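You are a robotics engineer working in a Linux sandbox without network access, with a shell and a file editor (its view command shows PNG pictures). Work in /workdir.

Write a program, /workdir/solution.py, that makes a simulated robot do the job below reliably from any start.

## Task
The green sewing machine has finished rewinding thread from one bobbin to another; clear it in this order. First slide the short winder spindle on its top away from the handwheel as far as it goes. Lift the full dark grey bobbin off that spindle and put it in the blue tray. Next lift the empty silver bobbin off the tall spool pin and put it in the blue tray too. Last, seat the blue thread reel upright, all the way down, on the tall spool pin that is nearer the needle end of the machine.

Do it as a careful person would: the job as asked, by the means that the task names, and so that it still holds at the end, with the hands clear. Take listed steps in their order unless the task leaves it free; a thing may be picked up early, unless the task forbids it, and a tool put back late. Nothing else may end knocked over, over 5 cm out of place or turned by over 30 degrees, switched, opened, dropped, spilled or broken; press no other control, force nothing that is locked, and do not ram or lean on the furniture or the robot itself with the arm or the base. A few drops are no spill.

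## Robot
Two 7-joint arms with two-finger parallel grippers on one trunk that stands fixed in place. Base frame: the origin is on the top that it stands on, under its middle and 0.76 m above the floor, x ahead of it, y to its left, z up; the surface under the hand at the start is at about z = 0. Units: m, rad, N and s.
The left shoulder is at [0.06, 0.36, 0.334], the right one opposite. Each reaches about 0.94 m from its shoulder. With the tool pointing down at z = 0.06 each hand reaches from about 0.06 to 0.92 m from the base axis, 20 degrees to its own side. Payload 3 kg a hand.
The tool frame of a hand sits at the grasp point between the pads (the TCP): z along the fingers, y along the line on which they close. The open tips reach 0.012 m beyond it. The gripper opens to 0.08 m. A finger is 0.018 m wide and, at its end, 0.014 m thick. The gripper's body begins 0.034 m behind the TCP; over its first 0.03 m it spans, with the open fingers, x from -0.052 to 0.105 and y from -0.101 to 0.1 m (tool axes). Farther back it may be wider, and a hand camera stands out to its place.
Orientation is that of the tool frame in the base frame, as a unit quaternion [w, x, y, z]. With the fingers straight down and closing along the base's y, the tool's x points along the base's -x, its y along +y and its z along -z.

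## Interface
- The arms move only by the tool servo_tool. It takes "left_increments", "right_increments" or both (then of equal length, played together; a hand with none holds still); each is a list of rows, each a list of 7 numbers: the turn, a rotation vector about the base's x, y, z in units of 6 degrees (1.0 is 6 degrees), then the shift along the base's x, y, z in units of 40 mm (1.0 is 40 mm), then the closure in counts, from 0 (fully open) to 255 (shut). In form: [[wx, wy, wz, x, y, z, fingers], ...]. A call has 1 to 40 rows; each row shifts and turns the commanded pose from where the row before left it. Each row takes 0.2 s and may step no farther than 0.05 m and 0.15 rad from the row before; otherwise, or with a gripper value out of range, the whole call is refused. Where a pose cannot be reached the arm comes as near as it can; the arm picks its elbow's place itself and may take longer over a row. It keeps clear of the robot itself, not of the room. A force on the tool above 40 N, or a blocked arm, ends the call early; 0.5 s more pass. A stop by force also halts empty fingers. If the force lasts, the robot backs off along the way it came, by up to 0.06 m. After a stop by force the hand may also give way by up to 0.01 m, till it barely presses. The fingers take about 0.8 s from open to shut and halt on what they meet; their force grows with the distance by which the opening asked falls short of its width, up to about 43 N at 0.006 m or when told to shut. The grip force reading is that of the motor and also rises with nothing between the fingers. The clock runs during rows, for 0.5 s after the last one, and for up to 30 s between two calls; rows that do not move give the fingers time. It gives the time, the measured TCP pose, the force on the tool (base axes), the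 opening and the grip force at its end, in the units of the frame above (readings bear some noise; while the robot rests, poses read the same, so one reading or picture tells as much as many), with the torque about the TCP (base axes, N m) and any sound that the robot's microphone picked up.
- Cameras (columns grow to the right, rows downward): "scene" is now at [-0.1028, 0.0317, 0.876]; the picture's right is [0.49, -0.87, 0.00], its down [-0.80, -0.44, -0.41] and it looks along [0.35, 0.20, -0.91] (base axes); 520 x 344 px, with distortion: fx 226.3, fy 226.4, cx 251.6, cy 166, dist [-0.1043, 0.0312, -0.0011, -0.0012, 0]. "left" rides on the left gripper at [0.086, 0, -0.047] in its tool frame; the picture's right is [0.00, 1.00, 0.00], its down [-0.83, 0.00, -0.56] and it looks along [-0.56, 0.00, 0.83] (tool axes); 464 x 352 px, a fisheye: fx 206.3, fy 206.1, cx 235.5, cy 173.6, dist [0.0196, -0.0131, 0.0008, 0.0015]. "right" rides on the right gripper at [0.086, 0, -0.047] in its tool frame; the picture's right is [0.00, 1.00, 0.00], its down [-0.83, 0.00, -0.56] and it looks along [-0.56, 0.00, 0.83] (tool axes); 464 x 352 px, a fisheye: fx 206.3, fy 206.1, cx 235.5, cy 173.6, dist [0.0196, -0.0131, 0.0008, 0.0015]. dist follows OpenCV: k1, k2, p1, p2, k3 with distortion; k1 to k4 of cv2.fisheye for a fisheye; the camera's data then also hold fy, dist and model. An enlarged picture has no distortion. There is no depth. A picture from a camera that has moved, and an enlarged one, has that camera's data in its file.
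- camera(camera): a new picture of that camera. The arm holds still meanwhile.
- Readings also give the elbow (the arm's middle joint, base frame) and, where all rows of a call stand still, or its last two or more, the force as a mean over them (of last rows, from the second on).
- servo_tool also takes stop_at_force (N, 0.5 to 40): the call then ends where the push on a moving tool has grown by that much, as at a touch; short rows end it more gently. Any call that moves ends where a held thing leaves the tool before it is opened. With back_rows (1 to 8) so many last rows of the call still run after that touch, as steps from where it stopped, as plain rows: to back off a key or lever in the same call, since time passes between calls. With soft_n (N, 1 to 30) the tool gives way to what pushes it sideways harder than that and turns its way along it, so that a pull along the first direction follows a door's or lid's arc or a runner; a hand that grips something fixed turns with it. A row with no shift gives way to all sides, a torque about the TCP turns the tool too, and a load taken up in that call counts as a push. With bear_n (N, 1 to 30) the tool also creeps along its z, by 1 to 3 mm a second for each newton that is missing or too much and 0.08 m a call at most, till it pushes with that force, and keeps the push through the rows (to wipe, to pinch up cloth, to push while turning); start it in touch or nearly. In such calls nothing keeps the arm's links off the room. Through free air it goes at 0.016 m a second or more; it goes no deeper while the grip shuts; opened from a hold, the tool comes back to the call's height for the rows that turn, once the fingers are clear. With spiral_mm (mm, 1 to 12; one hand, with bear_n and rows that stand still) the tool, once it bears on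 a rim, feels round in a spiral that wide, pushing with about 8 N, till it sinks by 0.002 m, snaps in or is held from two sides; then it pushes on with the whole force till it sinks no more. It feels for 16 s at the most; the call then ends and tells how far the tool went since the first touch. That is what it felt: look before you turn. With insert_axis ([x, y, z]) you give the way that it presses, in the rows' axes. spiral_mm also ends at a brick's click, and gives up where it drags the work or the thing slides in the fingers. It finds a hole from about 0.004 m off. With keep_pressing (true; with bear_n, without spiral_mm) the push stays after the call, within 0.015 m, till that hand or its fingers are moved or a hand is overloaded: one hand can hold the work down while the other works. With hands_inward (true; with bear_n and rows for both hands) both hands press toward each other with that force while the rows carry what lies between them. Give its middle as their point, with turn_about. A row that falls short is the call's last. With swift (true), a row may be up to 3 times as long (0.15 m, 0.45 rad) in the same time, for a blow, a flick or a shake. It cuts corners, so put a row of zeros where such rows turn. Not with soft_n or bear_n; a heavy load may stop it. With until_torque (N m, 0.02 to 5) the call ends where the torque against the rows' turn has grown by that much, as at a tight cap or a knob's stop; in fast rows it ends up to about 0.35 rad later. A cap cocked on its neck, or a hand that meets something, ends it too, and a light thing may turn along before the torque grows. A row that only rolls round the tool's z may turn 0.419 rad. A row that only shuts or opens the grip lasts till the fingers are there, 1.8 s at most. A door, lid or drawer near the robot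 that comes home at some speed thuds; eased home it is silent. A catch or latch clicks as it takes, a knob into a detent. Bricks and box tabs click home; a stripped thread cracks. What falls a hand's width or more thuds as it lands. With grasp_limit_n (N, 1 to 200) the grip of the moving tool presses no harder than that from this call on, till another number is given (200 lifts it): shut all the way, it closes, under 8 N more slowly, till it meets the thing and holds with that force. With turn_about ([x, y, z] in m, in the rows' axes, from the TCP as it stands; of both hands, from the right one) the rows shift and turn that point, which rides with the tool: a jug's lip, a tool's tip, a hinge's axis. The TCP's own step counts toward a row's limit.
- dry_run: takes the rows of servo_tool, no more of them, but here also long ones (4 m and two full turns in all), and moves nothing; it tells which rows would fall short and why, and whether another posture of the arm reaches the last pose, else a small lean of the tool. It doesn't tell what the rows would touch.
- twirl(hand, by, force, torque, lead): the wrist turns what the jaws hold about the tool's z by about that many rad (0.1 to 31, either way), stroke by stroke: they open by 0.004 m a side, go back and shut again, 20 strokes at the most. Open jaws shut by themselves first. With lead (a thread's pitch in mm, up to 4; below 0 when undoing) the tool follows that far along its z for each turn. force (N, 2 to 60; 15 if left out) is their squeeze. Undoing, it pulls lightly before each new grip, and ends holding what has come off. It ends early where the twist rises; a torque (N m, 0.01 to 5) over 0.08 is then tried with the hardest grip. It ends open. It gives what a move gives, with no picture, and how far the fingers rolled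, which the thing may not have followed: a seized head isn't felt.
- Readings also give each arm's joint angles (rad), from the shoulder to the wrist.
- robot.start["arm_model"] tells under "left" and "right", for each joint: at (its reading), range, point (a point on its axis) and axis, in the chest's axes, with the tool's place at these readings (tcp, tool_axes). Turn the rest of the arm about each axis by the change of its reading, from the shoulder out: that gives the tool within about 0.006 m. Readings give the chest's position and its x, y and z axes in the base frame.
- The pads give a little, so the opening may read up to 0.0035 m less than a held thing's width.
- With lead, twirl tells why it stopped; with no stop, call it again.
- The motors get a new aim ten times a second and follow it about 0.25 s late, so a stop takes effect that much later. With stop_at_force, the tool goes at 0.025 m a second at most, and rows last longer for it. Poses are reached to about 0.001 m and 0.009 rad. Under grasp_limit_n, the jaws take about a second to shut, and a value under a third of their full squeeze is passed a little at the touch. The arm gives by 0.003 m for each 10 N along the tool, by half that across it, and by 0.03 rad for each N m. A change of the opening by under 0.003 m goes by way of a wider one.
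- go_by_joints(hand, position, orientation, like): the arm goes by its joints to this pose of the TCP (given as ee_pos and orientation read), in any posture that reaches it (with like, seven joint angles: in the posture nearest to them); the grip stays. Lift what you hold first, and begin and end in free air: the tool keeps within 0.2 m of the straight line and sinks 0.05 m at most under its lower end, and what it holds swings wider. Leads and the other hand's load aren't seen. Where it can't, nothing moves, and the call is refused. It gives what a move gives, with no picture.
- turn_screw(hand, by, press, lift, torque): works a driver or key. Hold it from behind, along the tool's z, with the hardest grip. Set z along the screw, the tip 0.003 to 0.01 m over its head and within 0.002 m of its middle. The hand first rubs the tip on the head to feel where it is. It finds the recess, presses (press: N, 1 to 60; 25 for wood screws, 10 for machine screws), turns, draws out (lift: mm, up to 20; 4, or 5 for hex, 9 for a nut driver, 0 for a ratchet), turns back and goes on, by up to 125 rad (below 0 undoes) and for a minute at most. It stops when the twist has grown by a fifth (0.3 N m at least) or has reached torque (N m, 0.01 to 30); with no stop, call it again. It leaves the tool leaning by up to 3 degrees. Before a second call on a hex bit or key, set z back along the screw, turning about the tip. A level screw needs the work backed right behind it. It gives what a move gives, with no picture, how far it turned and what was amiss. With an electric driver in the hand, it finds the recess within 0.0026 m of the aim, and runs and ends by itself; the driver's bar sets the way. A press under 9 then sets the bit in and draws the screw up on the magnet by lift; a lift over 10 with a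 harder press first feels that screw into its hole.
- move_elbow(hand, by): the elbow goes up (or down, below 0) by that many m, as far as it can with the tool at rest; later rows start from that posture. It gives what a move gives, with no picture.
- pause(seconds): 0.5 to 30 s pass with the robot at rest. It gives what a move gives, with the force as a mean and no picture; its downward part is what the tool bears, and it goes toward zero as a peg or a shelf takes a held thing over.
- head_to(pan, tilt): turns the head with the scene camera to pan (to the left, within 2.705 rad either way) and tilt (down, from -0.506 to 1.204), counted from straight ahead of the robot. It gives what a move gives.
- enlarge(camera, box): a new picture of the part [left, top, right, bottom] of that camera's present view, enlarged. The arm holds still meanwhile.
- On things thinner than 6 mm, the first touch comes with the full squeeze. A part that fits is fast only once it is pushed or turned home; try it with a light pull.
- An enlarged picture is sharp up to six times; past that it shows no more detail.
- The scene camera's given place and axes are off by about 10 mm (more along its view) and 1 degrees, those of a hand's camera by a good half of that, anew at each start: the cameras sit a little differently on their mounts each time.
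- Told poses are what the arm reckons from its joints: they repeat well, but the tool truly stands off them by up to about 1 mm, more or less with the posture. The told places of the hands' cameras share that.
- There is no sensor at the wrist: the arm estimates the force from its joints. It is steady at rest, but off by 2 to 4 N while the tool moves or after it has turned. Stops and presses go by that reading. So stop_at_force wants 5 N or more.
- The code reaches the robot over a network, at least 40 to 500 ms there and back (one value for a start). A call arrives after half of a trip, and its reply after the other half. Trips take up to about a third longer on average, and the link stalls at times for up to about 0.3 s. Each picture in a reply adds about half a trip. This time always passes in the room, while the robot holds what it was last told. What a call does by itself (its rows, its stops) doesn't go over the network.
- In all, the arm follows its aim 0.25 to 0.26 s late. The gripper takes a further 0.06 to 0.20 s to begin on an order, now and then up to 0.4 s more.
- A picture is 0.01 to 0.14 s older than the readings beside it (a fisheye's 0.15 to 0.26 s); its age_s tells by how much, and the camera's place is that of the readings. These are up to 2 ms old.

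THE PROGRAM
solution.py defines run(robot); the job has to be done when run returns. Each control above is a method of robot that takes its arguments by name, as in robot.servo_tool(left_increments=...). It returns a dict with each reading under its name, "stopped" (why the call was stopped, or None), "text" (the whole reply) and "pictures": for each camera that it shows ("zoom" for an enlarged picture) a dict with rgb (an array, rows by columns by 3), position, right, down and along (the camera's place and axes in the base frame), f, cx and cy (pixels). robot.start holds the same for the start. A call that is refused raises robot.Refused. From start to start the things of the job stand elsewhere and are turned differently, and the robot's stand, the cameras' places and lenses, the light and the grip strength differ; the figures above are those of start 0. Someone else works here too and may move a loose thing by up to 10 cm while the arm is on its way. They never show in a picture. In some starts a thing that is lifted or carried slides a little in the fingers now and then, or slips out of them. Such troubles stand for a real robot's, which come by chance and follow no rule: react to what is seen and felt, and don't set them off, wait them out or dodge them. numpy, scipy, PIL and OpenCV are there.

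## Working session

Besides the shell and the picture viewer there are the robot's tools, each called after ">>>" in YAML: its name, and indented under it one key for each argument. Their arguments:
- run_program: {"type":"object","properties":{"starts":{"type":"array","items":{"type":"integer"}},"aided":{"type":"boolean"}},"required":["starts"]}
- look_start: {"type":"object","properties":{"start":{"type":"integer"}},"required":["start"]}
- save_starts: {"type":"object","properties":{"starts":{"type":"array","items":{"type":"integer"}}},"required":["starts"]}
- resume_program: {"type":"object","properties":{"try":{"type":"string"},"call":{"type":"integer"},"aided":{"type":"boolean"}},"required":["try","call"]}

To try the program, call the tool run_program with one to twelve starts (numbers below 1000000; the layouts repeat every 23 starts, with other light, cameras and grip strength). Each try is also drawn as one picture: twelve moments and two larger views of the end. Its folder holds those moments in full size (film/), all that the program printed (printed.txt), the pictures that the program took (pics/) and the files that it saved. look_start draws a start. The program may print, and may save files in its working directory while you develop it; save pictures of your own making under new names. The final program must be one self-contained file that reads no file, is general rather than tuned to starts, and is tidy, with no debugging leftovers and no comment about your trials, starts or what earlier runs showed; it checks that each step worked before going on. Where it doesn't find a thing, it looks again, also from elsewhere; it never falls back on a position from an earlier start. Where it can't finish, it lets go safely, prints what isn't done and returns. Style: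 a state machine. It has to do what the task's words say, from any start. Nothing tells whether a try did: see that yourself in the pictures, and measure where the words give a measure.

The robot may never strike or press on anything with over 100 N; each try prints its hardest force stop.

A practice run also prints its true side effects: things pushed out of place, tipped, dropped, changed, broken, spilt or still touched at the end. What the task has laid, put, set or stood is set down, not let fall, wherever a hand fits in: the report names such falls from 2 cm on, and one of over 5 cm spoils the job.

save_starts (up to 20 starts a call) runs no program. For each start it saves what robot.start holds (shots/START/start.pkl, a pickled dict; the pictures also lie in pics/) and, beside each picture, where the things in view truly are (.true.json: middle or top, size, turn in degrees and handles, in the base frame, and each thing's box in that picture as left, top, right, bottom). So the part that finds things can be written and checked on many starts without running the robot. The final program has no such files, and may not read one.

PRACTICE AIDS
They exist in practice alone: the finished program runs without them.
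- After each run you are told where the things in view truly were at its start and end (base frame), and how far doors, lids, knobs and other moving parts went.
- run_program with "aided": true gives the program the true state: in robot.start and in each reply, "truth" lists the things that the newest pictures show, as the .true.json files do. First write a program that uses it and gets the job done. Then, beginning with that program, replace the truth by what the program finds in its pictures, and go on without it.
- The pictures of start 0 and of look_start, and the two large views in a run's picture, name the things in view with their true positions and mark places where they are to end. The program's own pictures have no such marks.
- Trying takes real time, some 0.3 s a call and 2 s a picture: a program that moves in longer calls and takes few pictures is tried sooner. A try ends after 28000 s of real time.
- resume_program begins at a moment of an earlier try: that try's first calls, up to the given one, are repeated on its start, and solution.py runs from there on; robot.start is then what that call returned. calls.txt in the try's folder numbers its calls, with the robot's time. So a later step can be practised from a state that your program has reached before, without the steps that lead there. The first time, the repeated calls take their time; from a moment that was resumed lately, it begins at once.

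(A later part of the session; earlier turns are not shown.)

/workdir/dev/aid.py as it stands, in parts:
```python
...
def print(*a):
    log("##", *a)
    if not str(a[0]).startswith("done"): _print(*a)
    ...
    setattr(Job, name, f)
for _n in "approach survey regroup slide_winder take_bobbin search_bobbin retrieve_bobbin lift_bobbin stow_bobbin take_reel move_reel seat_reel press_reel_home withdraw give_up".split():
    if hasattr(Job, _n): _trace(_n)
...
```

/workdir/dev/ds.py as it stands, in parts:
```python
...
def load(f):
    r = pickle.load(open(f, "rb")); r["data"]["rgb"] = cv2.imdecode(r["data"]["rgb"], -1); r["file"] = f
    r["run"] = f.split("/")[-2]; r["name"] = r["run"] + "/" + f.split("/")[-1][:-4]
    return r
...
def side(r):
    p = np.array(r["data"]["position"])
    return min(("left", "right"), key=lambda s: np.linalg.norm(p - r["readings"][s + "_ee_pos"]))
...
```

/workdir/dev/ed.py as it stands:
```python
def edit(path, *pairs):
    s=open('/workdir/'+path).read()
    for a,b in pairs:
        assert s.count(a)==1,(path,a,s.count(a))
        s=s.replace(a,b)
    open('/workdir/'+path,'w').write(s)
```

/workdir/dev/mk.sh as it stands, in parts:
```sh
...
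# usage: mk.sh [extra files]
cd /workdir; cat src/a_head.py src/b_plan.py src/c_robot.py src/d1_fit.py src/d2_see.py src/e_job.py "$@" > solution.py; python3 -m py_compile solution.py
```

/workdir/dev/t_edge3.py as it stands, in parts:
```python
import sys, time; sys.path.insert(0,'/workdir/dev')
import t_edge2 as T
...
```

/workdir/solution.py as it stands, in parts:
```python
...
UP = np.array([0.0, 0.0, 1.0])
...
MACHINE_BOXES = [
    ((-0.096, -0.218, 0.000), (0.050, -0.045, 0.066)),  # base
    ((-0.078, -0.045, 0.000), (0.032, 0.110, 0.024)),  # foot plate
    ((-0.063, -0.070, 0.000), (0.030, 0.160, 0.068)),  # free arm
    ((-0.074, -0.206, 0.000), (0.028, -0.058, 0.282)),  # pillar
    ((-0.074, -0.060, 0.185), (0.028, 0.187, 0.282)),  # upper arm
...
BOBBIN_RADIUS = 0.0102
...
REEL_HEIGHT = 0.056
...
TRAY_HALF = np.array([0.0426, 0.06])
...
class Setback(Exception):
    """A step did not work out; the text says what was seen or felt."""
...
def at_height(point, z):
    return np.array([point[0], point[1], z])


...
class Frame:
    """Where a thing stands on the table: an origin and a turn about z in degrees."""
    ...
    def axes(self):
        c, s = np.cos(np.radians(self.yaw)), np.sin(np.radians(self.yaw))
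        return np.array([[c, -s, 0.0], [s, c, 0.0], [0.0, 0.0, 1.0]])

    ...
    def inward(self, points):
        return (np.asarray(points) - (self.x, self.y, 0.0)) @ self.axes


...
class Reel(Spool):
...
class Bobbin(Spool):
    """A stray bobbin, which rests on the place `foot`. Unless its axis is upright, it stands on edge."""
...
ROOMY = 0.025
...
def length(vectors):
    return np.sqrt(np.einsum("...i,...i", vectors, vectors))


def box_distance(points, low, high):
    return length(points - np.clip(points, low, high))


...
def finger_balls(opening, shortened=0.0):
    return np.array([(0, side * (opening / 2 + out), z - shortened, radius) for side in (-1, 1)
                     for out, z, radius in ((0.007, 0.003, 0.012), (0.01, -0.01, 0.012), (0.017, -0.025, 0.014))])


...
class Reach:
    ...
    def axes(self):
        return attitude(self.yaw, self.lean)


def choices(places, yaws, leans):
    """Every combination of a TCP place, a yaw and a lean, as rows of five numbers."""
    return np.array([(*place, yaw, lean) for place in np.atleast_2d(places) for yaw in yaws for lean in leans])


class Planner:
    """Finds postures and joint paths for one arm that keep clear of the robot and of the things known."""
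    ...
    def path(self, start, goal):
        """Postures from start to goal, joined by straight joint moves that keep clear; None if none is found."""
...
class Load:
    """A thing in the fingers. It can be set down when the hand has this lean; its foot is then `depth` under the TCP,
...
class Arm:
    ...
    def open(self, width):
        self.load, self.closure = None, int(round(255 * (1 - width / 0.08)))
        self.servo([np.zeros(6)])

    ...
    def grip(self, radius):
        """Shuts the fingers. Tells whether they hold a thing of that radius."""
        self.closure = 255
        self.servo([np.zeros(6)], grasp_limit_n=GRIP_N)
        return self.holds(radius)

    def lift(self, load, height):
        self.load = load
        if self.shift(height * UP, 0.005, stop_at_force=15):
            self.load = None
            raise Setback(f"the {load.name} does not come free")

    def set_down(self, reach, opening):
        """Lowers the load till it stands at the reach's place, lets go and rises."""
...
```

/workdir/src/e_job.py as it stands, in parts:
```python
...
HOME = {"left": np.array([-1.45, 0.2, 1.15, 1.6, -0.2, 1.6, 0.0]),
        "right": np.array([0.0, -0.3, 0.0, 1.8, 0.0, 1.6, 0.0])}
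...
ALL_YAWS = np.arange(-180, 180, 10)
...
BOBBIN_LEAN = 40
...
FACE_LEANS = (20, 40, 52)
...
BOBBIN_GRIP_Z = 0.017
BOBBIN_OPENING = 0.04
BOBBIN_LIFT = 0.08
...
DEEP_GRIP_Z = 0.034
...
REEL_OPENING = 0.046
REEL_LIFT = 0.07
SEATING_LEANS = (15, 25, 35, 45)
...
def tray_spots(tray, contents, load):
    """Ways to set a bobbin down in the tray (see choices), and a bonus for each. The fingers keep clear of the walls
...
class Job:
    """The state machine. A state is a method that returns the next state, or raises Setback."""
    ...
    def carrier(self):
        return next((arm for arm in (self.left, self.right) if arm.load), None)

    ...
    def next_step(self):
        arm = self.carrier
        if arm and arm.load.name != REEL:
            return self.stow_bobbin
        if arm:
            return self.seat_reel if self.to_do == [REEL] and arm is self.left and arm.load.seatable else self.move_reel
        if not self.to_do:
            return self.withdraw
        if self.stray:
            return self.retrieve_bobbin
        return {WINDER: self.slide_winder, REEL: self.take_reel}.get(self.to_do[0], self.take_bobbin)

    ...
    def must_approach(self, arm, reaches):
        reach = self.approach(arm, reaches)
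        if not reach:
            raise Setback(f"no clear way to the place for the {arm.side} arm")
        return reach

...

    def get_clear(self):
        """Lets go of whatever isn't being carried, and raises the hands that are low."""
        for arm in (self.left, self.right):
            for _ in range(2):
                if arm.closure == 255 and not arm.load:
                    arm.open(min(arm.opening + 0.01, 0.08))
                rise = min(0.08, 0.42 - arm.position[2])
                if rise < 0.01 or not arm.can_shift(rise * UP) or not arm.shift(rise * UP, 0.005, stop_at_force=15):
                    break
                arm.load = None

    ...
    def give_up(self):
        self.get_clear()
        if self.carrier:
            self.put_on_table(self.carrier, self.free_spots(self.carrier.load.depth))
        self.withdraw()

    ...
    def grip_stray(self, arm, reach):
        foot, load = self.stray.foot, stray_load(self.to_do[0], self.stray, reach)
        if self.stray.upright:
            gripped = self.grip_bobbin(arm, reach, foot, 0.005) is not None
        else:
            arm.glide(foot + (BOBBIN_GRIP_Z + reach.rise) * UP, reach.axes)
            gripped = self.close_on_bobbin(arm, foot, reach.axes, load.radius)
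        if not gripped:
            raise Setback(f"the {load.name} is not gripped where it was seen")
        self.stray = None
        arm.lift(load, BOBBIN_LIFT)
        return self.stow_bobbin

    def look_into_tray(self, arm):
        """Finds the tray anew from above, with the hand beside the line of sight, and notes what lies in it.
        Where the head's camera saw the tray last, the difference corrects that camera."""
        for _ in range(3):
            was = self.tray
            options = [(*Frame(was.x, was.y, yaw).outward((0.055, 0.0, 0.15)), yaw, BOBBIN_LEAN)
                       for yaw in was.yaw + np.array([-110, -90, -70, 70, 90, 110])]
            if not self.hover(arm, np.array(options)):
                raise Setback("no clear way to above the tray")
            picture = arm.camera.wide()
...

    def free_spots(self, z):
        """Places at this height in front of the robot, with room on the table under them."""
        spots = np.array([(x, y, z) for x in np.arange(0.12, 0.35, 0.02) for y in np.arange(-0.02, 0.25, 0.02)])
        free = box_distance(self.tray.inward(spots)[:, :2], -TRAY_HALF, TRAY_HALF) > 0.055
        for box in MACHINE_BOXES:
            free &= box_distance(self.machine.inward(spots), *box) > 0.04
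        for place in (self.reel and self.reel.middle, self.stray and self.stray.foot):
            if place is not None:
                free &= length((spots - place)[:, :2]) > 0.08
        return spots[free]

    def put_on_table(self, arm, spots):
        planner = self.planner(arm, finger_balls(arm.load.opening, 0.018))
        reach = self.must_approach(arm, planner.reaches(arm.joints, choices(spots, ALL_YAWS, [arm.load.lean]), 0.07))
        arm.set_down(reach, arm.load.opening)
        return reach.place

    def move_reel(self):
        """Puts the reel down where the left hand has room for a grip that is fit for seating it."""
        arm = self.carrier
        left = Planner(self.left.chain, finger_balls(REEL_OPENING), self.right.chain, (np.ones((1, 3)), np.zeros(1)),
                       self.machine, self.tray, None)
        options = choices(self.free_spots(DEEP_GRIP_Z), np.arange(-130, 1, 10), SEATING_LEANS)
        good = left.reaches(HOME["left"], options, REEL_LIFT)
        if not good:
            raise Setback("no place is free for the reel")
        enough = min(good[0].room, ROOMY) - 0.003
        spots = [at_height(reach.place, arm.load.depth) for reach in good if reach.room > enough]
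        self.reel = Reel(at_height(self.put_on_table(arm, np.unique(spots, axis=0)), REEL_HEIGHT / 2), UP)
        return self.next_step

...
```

View /workdir/view/m.png

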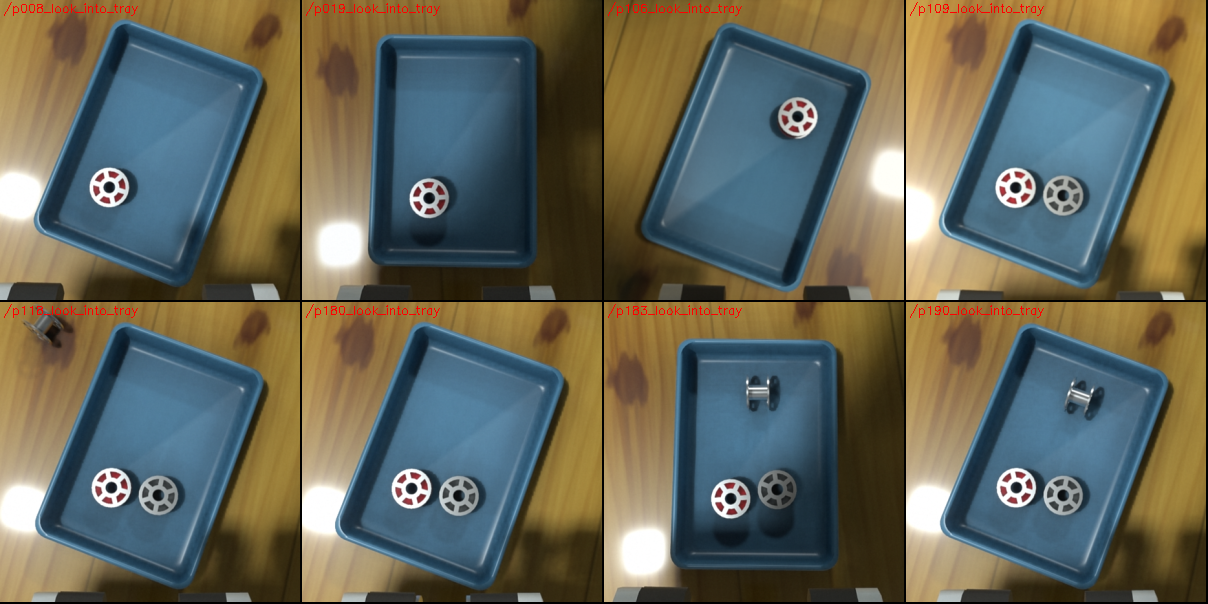

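```bash
cd /workdir; export OPENBLAS_NUM_THREADS=1; python3 - <<'EOF'
import sys; sys.path.insert(0,'/workdir/dev')
from ed import edit
edit('src/e_job.py',
('''            return self.stow_bobbin
        if arm:''','''            return self.stow_bobbin if arm.load.radius == BOBBIN_RADIUS else self.move_bobbin
        if arm:'''),
('''        arm.lift(load, BOBBIN_LIFT)
        return self.stow_bobbin
''','''        arm.lift(load, BOBBIN_LIFT)
        return self.next_step

    def move_bobbin(self):
        """Stands a bobbin that is held by its faces where the left hand has room to grip it by its rims."""
        arm = self.carrier
        grips = self.roomy_grips(BOBBIN_GRIP_Z, finger_balls(BOBBIN_OPENING, 0.02), [BOBBIN_LEAN])
        options = [(*grip.place, grip.yaw + turn, arm.load.lean) for grip in grips for turn in (-90, 90)]
        reach = self.put_on_table(arm, np.array(options))
        self.stray = Bobbin(at_height(reach.place, 0.0), reach.axes[:, 1])
        return self.next_step
'''),
('''            self.put_on_table(self.carrier, self.free_spots(self.carrier.load.depth))
''','''            load = self.carrier.load
            self.put_on_table(self.carrier, choices(self.free_spots(load.depth), ALL_YAWS, [load.lean]))
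'''),
('''    def free_spots(self, z):
        """Places at this height in front of the robot, with room on the table under them."""
        spots = np.array([(x, y, z) for x in np.arange(0.12, 0.35, 0.02) for y in np.arange(-0.02, 0.25, 0.02)])
        free = box_distance(self.tray.inward(spots)[:, :2], -TRAY_HALF, TRAY_HALF) > 0.055
        for box in MACHINE_BOXES:
            free &= box_distance(self.machine.inward(spots), *box) > 0.04
        for place in (self.reel and self.reel.middle, self.stray and self.stray.foot):
            if place is not None:
                free &= length((spots - place)[:, :2]) > 0.08
        return spots[free]

    def put_on_table(self, arm, spots):
        planner = self.planner(arm, finger_balls(arm.load.opening, 0.018))
        reach = self.must_approach(arm, planner.reaches(arm.joints, choices(spots, ALL_YAWS, [arm.load.lean]), 0.07))
        arm.set_down(reach, arm.load.opening)
        return reach.place

''',''),
('''        left = Planner(self.left.chain, finger_balls(REEL_OPENING), self.right.chain, (np.ones((1, 3)), np.zeros(1)),
                       self.machine, self.tray, None)
        options = choices(self.free_spots(DEEP_GRIP_Z), np.arange(-130, 1, 10), SEATING_LEANS)
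        good = left.reaches(HOME["left"], options, REEL_LIFT)
        if not good:
            raise Setback("no place is free for the reel")
        enough = min(good[0].room, ROOMY) - 0.003
        spots = [at_height(reach.place, arm.load.depth) for reach in good if reach.room > enough]
        self.reel = Reel(at_height(self.put_on_table(arm, np.unique(spots, axis=0)), REEL_HEIGHT / 2), UP)
''','''        grips = self.roomy_grips(DEEP_GRIP_Z, finger_balls(REEL_OPENING), SEATING_LEANS)
        spots = np.unique([at_height(grip.place, arm.load.depth) for grip in grips], axis=0)
        reach = self.put_on_table(arm, choices(spots, ALL_YAWS, [arm.load.lean]))
        self.reel = Reel(at_height(reach.place, REEL_HEIGHT / 2), UP)
'''),
('''    def get_clear(self):''','''    def free_spots(self, z):
        """Places at this height in front of the robot, with room on the table under them."""
        spots = np.array([(x, y, z) for x in np.arange(0.12, 0.35, 0.02) for y in np.arange(-0.02, 0.25, 0.02)])
        free = box_distance(self.tray.inward(spots)[:, :2], -TRAY_HALF, TRAY_HALF) > 0.055
        for box in MACHINE_BOXES:
            free &= box_distance(self.machine.inward(spots), *box) > 0.04
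        for place in (self.reel and self.reel.middle, self.stray and self.stray.foot):
            if place is not None:
                free &= length((spots - place)[:, :2]) > 0.08
        return spots[free]

    def roomy_grips(self, z, fingers, leans):
        """The reaches to free spots at this height that leave the left hand most room, with the right one away."""
        planner = Planner(self.left.chain, fingers, self.right.chain, (np.ones((1, 3)), np.zeros(1)),
                          self.machine, self.tray, self.reel)
        reaches = planner.reaches(HOME["left"], choices(self.free_spots(z), np.arange(-130, 1, 10), leans), REEL_LIFT)
        if not reaches:
            raise Setback("no place on the table is free")
        return [reach for reach in reaches if reach.room > min(reaches[0].room, ROOMY) - 0.003]

    def put_on_table(self, arm, options):
        """Sets the load down in one of the options (see choices), and gives that reach."""
        planner = self.planner(arm, finger_balls(arm.load.opening, 0.018))
        reach = self.must_approach(arm, planner.reaches(arm.joints, options, 0.07))
        arm.set_down(reach, arm.load.opening)
        return reach

    def get_clear(self):'''),
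)
edit('dev/aid.py',("lift_bobbin stow_bobbin","lift_bobbin move_bobbin stow_bobbin"))
EOF
dev/mk.sh; ls shots | tr '\n' ' '; cat > dev/t_tip.py <<'EOF'
"""offline: is there room to set a bobbin down in the tray at lean -15 / -3, and for move_bobbin?"""
import sys, json, glob, pickle, time, numpy as np
sys.path.insert(0,'/workdir'); import solution as S
from solution import *
class R:
    Refused=Exception
    def __init__(s,n): s.start=pickle.load(open(f"/workdir/shots/{n}/start.pkl","rb"))
for n in map(int,sys.argv[1:]):
    job=Job(R(n)); th={}
    for f in glob.glob(f"/workdir/shots/{n}/**/*.true.json",recursive=True):
        d=json.load(open(f)); d=d if isinstance(d,list) else d["things"]
        for t in d:
            if not(t["name"]=="thread reel" and t["centre"][0]>.45): th[t["name"]]=t
    e=th["empty bobbin"]["centre"]; job.machine=Frame(e[0],e[1],0); t=th["blue bobbin tray"]["top"]; job.tray=Frame(t[0],t[1],-5)
    job.reel=Reel(np.array(th["thread reel"]["centre"]),UP) if "thread reel" in th else None
    for a in (job.left,job.right): job.link.readings[a.side+"_joint angles"]=HOME[a.side]
    stock=np.array([(x,y) for x in np.arange(-.02,0,.001) for y in np.arange(-.035,-.015,.001)])
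    out=[]
    for arm in (job.left,job.right):
        for lean in (-15,-3):
            o,b=tray_spots(job.tray,stock,Load("b",BOBBIN_RADIUS,lean,BOBBIN_GRIP_Z))
            r=job.planner(arm).reaches(arm.joints,o,0.04,b); out.append(f"{arm.side[0]}{lean}: {r[0].room if r else None and 0 or -9:.3f}" if r else f"{arm.side[0]}{lean}: NONE ")
    try:
        grips=job.roomy_grips(BOBBIN_GRIP_Z, finger_balls(BOBBIN_OPENING, 0.02), [BOBBIN_LEAN])
        out.append(f"| grips {len(grips)} {grips[0].room:.3f}")
        for arm in (job.left,job.right):
            for lean in FACE_LEANS:
                o=np.array([(*g.place,g.yaw+t,lean) for g in grips for t in (-90,90)])
                r=job.planner(arm,finger_balls(0.029,0.018)).reaches(arm.joints,o,0.07); out.append(f"{arm.side[0]}{lean}: {r[0].room:.3f}" if r else f"{arm.side[0]}{lean}: NONE ")
    except Setback as e: out.append(str(e))
    print(n,np.round(t[:2],2),*out,flush=True)
EOF
(timeout 400 python3 dev/t_tip.py 0 1 2 3 4 5 6 7 8 9 10 11 > /tmp/a 2>&1 & timeout 400 python3 dev/t_tip.py 12 13 14 15 16 17 18 19 20 21 22 > /tmp/b 2>&1; wait); cat /tmp/a /tmp/b
```

```text
0 1 10 11 12 13 14 15 16 17 18 19 2 20 21 22 3 4 5 6 7 8 9 0 [0.23 0.02] l-15: 0.025 l-3: 0.025 r-15: 0.030 r-3: 0.031 | grips 60 0.016 l20: 0.018 l40: 0.013 l52: NONE  r20: 0.018 r40: 0.007 r52: NONE 
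1 [0.23 0.02] l-15: 0.030 l-3: 0.025 r-15: 0.026 r-3: 0.029 | grips 60 0.017 l20: 0.019 l40: 0.013 l52: NONE  r20: 0.018 r40: 0.013 r52: NONE 
2 [ 0.23 -0.03] l-15: 0.026 l-3: 0.025 r-15: 0.027 r-3: 0.031 | grips 60 0.016 l20: 0.018 l40: 0.004 l52: NONE  r20: 0.018 r40: 0.013 r52: NONE 
3 [0.18 0.07] l-15: 0.026 l-3: 0.026 r-15: 0.030 r-3: 0.031 | grips 60 0.017 l20: 0.018 l40: 0.013 l52: NONE  r20: 0.018 r40: 0.013 r52: NONE 
4 [0.23 0.02] l-15: 0.026 l-3: 0.028 r-15: 0.030 r-3: 0.031 | grips 60 0.016 l20: 0.018 l40: 0.013 l52: NONE  r20: 0.018 r40: 0.013 r52: NONE 
5 [ 0.23 -0.03] l-15: 0.026 l-3: 0.026 r-15: 0.030 r-3: 0.031 | grips 60 0.016 l20: 0.018 l40: 0.004 l52: NONE  r20: 0.018 r40: 0.013 r52: NONE 
6 [ 0.23 -0.03] l-15: 0.029 l-3: 0.025 r-15: 0.030 r-3: 0.029 | grips 60 0.017 l20: 0.018 l40: 0.002 l52: NONE  r20: 0.018 r40: 0.002 r52: NONE 
7 [0.23 0.07] l-15: 0.025 l-3: 0.025 r-15: 0.030 r-3: 0.031 | grips 60 0.017 l20: 0.018 l40: 0.013 l52: NONE  r20: 0.018 r40: 0.012 r52: NONE 
8 [ 0.23 -0.03] l-15: 0.026 l-3: 0.025 r-15: 0.030 r-3: 0.031 | grips 60 0.016 l20: 0.018 l40: 0.004 l52: NONE  r20: 0.018 r40: 0.002 r52: NONE 
9 [0.23 0.12] l-15: 0.026 l-3: 0.025 r-15: 0.030 r-3: 0.031 | grips 60 0.016 l20: 0.018 l40: 0.013 l52: NONE  r20: 0.018 r40: 0.013 r52: NONE 
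10 [ 0.23 -0.03] l-15: 0.026 l-3: 0.025 r-15: 0.024 r-3: 0.031 | grips 60 0.016 l20: 0.018 l40: 0.004 l52: NONE  r20: 0.018 r40: 0.010 r52: NONE 
11 [0.18 0.07] l-15: 0.026 l-3: 0.025 r-15: 0.030 r-3: 0.031 | grips 60 0.016 l20: 0.018 l40: 0.013 l52: NONE  r20: 0.018 r40: 0.014 r52: NONE 
12 [0.23 0.02] l-15: 0.025 l-3: 0.026 r-15: 0.030 r-3: 0.031 | grips 60 0.016 l20: 0.018 l40: 0.013 l52: NONE  r20: 0.018 r40: 0.013 r52: NONE 
13 [0.23 0.02] l-15: 0.030 l-3: 0.032 r-15: 0.030 r-3: 0.032 | grips 60 0.016 l20: 0.019 l40: 0.013 l52: NONE  r20: 0.018 r40: 0.013 r52: NONE 
14 [ 0.23 -0.03] l-15: 0.026 l-3: 0.025 r-15: 0.030 r-3: 0.031 | grips 60 0.016 l20: 0.018 l40: 0.004 l52: NONE  r20: 0.018 r40: 0.010 r52: NONE 
15 [0.23 0.02] l-15: 0.025 l-3: 0.027 r-15: 0.030 r-3: 0.031 | grips 60 0.016 l20: 0.018 l40: 0.013 l52: NONE  r20: 0.018 r40: 0.012 r52: NONE 
16 [0.23 0.07] l-15: 0.026 l-3: 0.027 r-15: 0.030 r-3: 0.031 | grips 60 0.016 l20: 0.018 l40: 0.014 l52: NONE  r20: 0.018 r40: 0.012 r52: NONE 
17 [0.18 0.07] l-15: 0.030 l-3: 0.024 r-15: 0.030 r-3: 0.031 | grips 60 0.017 l20: 0.018 l40: 0.013 l52: NONE  r20: 0.018 r40: 0.013 r52: NONE 
18 [0.23 0.07] l-15: 0.025 l-3: 0.028 r-15: 0.030 r-3: 0.031 | grips 60 0.016 l20: 0.018 l40: 0.013 l52: NONE  r20: 0.020 r40: 0.013 r52: NONE 
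19 [0.18 0.07] l-15: 0.026 l-3: 0.026 r-15: 0.030 r-3: 0.032 | grips 60 0.016 l20: 0.019 l40: 0.012 l52: NONE  r20: 0.018 r40: 0.010 r52: NONE 
20 [0.23 0.02] l-15: 0.027 l-3: 0.025 r-15: 0.030 r-3: 0.031 | grips 60 0.017 l20: 0.018 l40: 0.013 l52: NONE  r20: 0.018 r40: 0.013 r52: NONE 
21 [0.18 0.07] l-15: 0.026 l-3: 0.024 r-15: 0.030 r-3: 0.028 | grips 60 0.016 l20: 0.018 l40: 0.013 l52: NONE  r20: 0.018 r40: 0.013 r52: NONE 
22 [0.23 0.02] l-15: 0.027 l-3: 0.025 r-15: 0.030 r-3: 0.031 | grips 60 0.016 l20: 0.018 l40: 0.013 l52: NONE  r20: 0.018 r40: 0.013 r52: NONE 
```

```bash
cd /workdir; ls; ls dev src; wc -l src/*.py solution.py
```

```text
__pycache__
dev
pics
runs
shots
solution.py
src
start0
view
dev:
_lib.py
aid.py
both_stray.py
c1.py
c2.pkl
c2.py
c3.py
c4.py
c5.py
c6.py
c7.py
c8.py
c9.py
cover.py
creep.py
creep2.py
creep3.py
d1.py
direct.py
drop1.py
drop2.py
drop3.py
drop4.py
ds.py
e1.py
e2.py
e3.py
e4.py
e5.py
ed.py
edge0.pkl
edge1.pkl
edgedata.py
edgedrop.py
edgelook.py
emu.py
errors.pkl
errors2.pkl
force_across.py
harm.pkl
kin.py
layouts.json
lg.py
lib.py
meas.py
mk.sh
mont.py
neg0.pkl
neg1.pkl
nocal.py
noreel.py
o0
o1
off.py
onlyreel.py
p1.out
p1.py
p2.py
p3.py
probe.py
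probe2.py
probe3.py
probe4.py
probe_rec.pkl
resume_empty.py
short.py
sl.sh
sph.py
spot.py
src_v1
src_v2
src_v3
src_v4
src_v5
src_v6
src_v7
src_v7pre
src_v8
strays.py
stub.py
t1.py
t2.py
t3.py
t4.py
t5.py
t6.py
t7.py
t8.py
t_cand.py
t_dir.py
t_edge.py
t_edge2.py
t_edge2_neg.py
t_edge3.py
t_harm.py
t_harm2.py
t_held.py
t_lying.py
t_lying2.py
t_lying3.py
t_moved.py
t_onedge.py
t_onedge_neg.py
t_plan.py
t_roll.py
t_speed.py
t_spots.py
t_stray.py
t_strip.py
t_tip.py
t_tray.py
t_tray2.py
t_tray3.py
t_up.py
t_w.py
t_when.py
t_win.py
t_win2.py
truth.py
v1.py
v2.py
v3.py
v4.py
v5.py
v6.py
where.py
win.pkl

src:
a_head.py
b_plan.py
c_robot.py
d1_fit.py
d2_see.py
e_job.py
   131 src/a_head.py
   309 src/b_plan.py
   270 src/c_robot.py
   154 src/d1_fit.py
   267 src/d2_see.py
   721 src/e_job.py
  1852 solution.py
  3704 total
```

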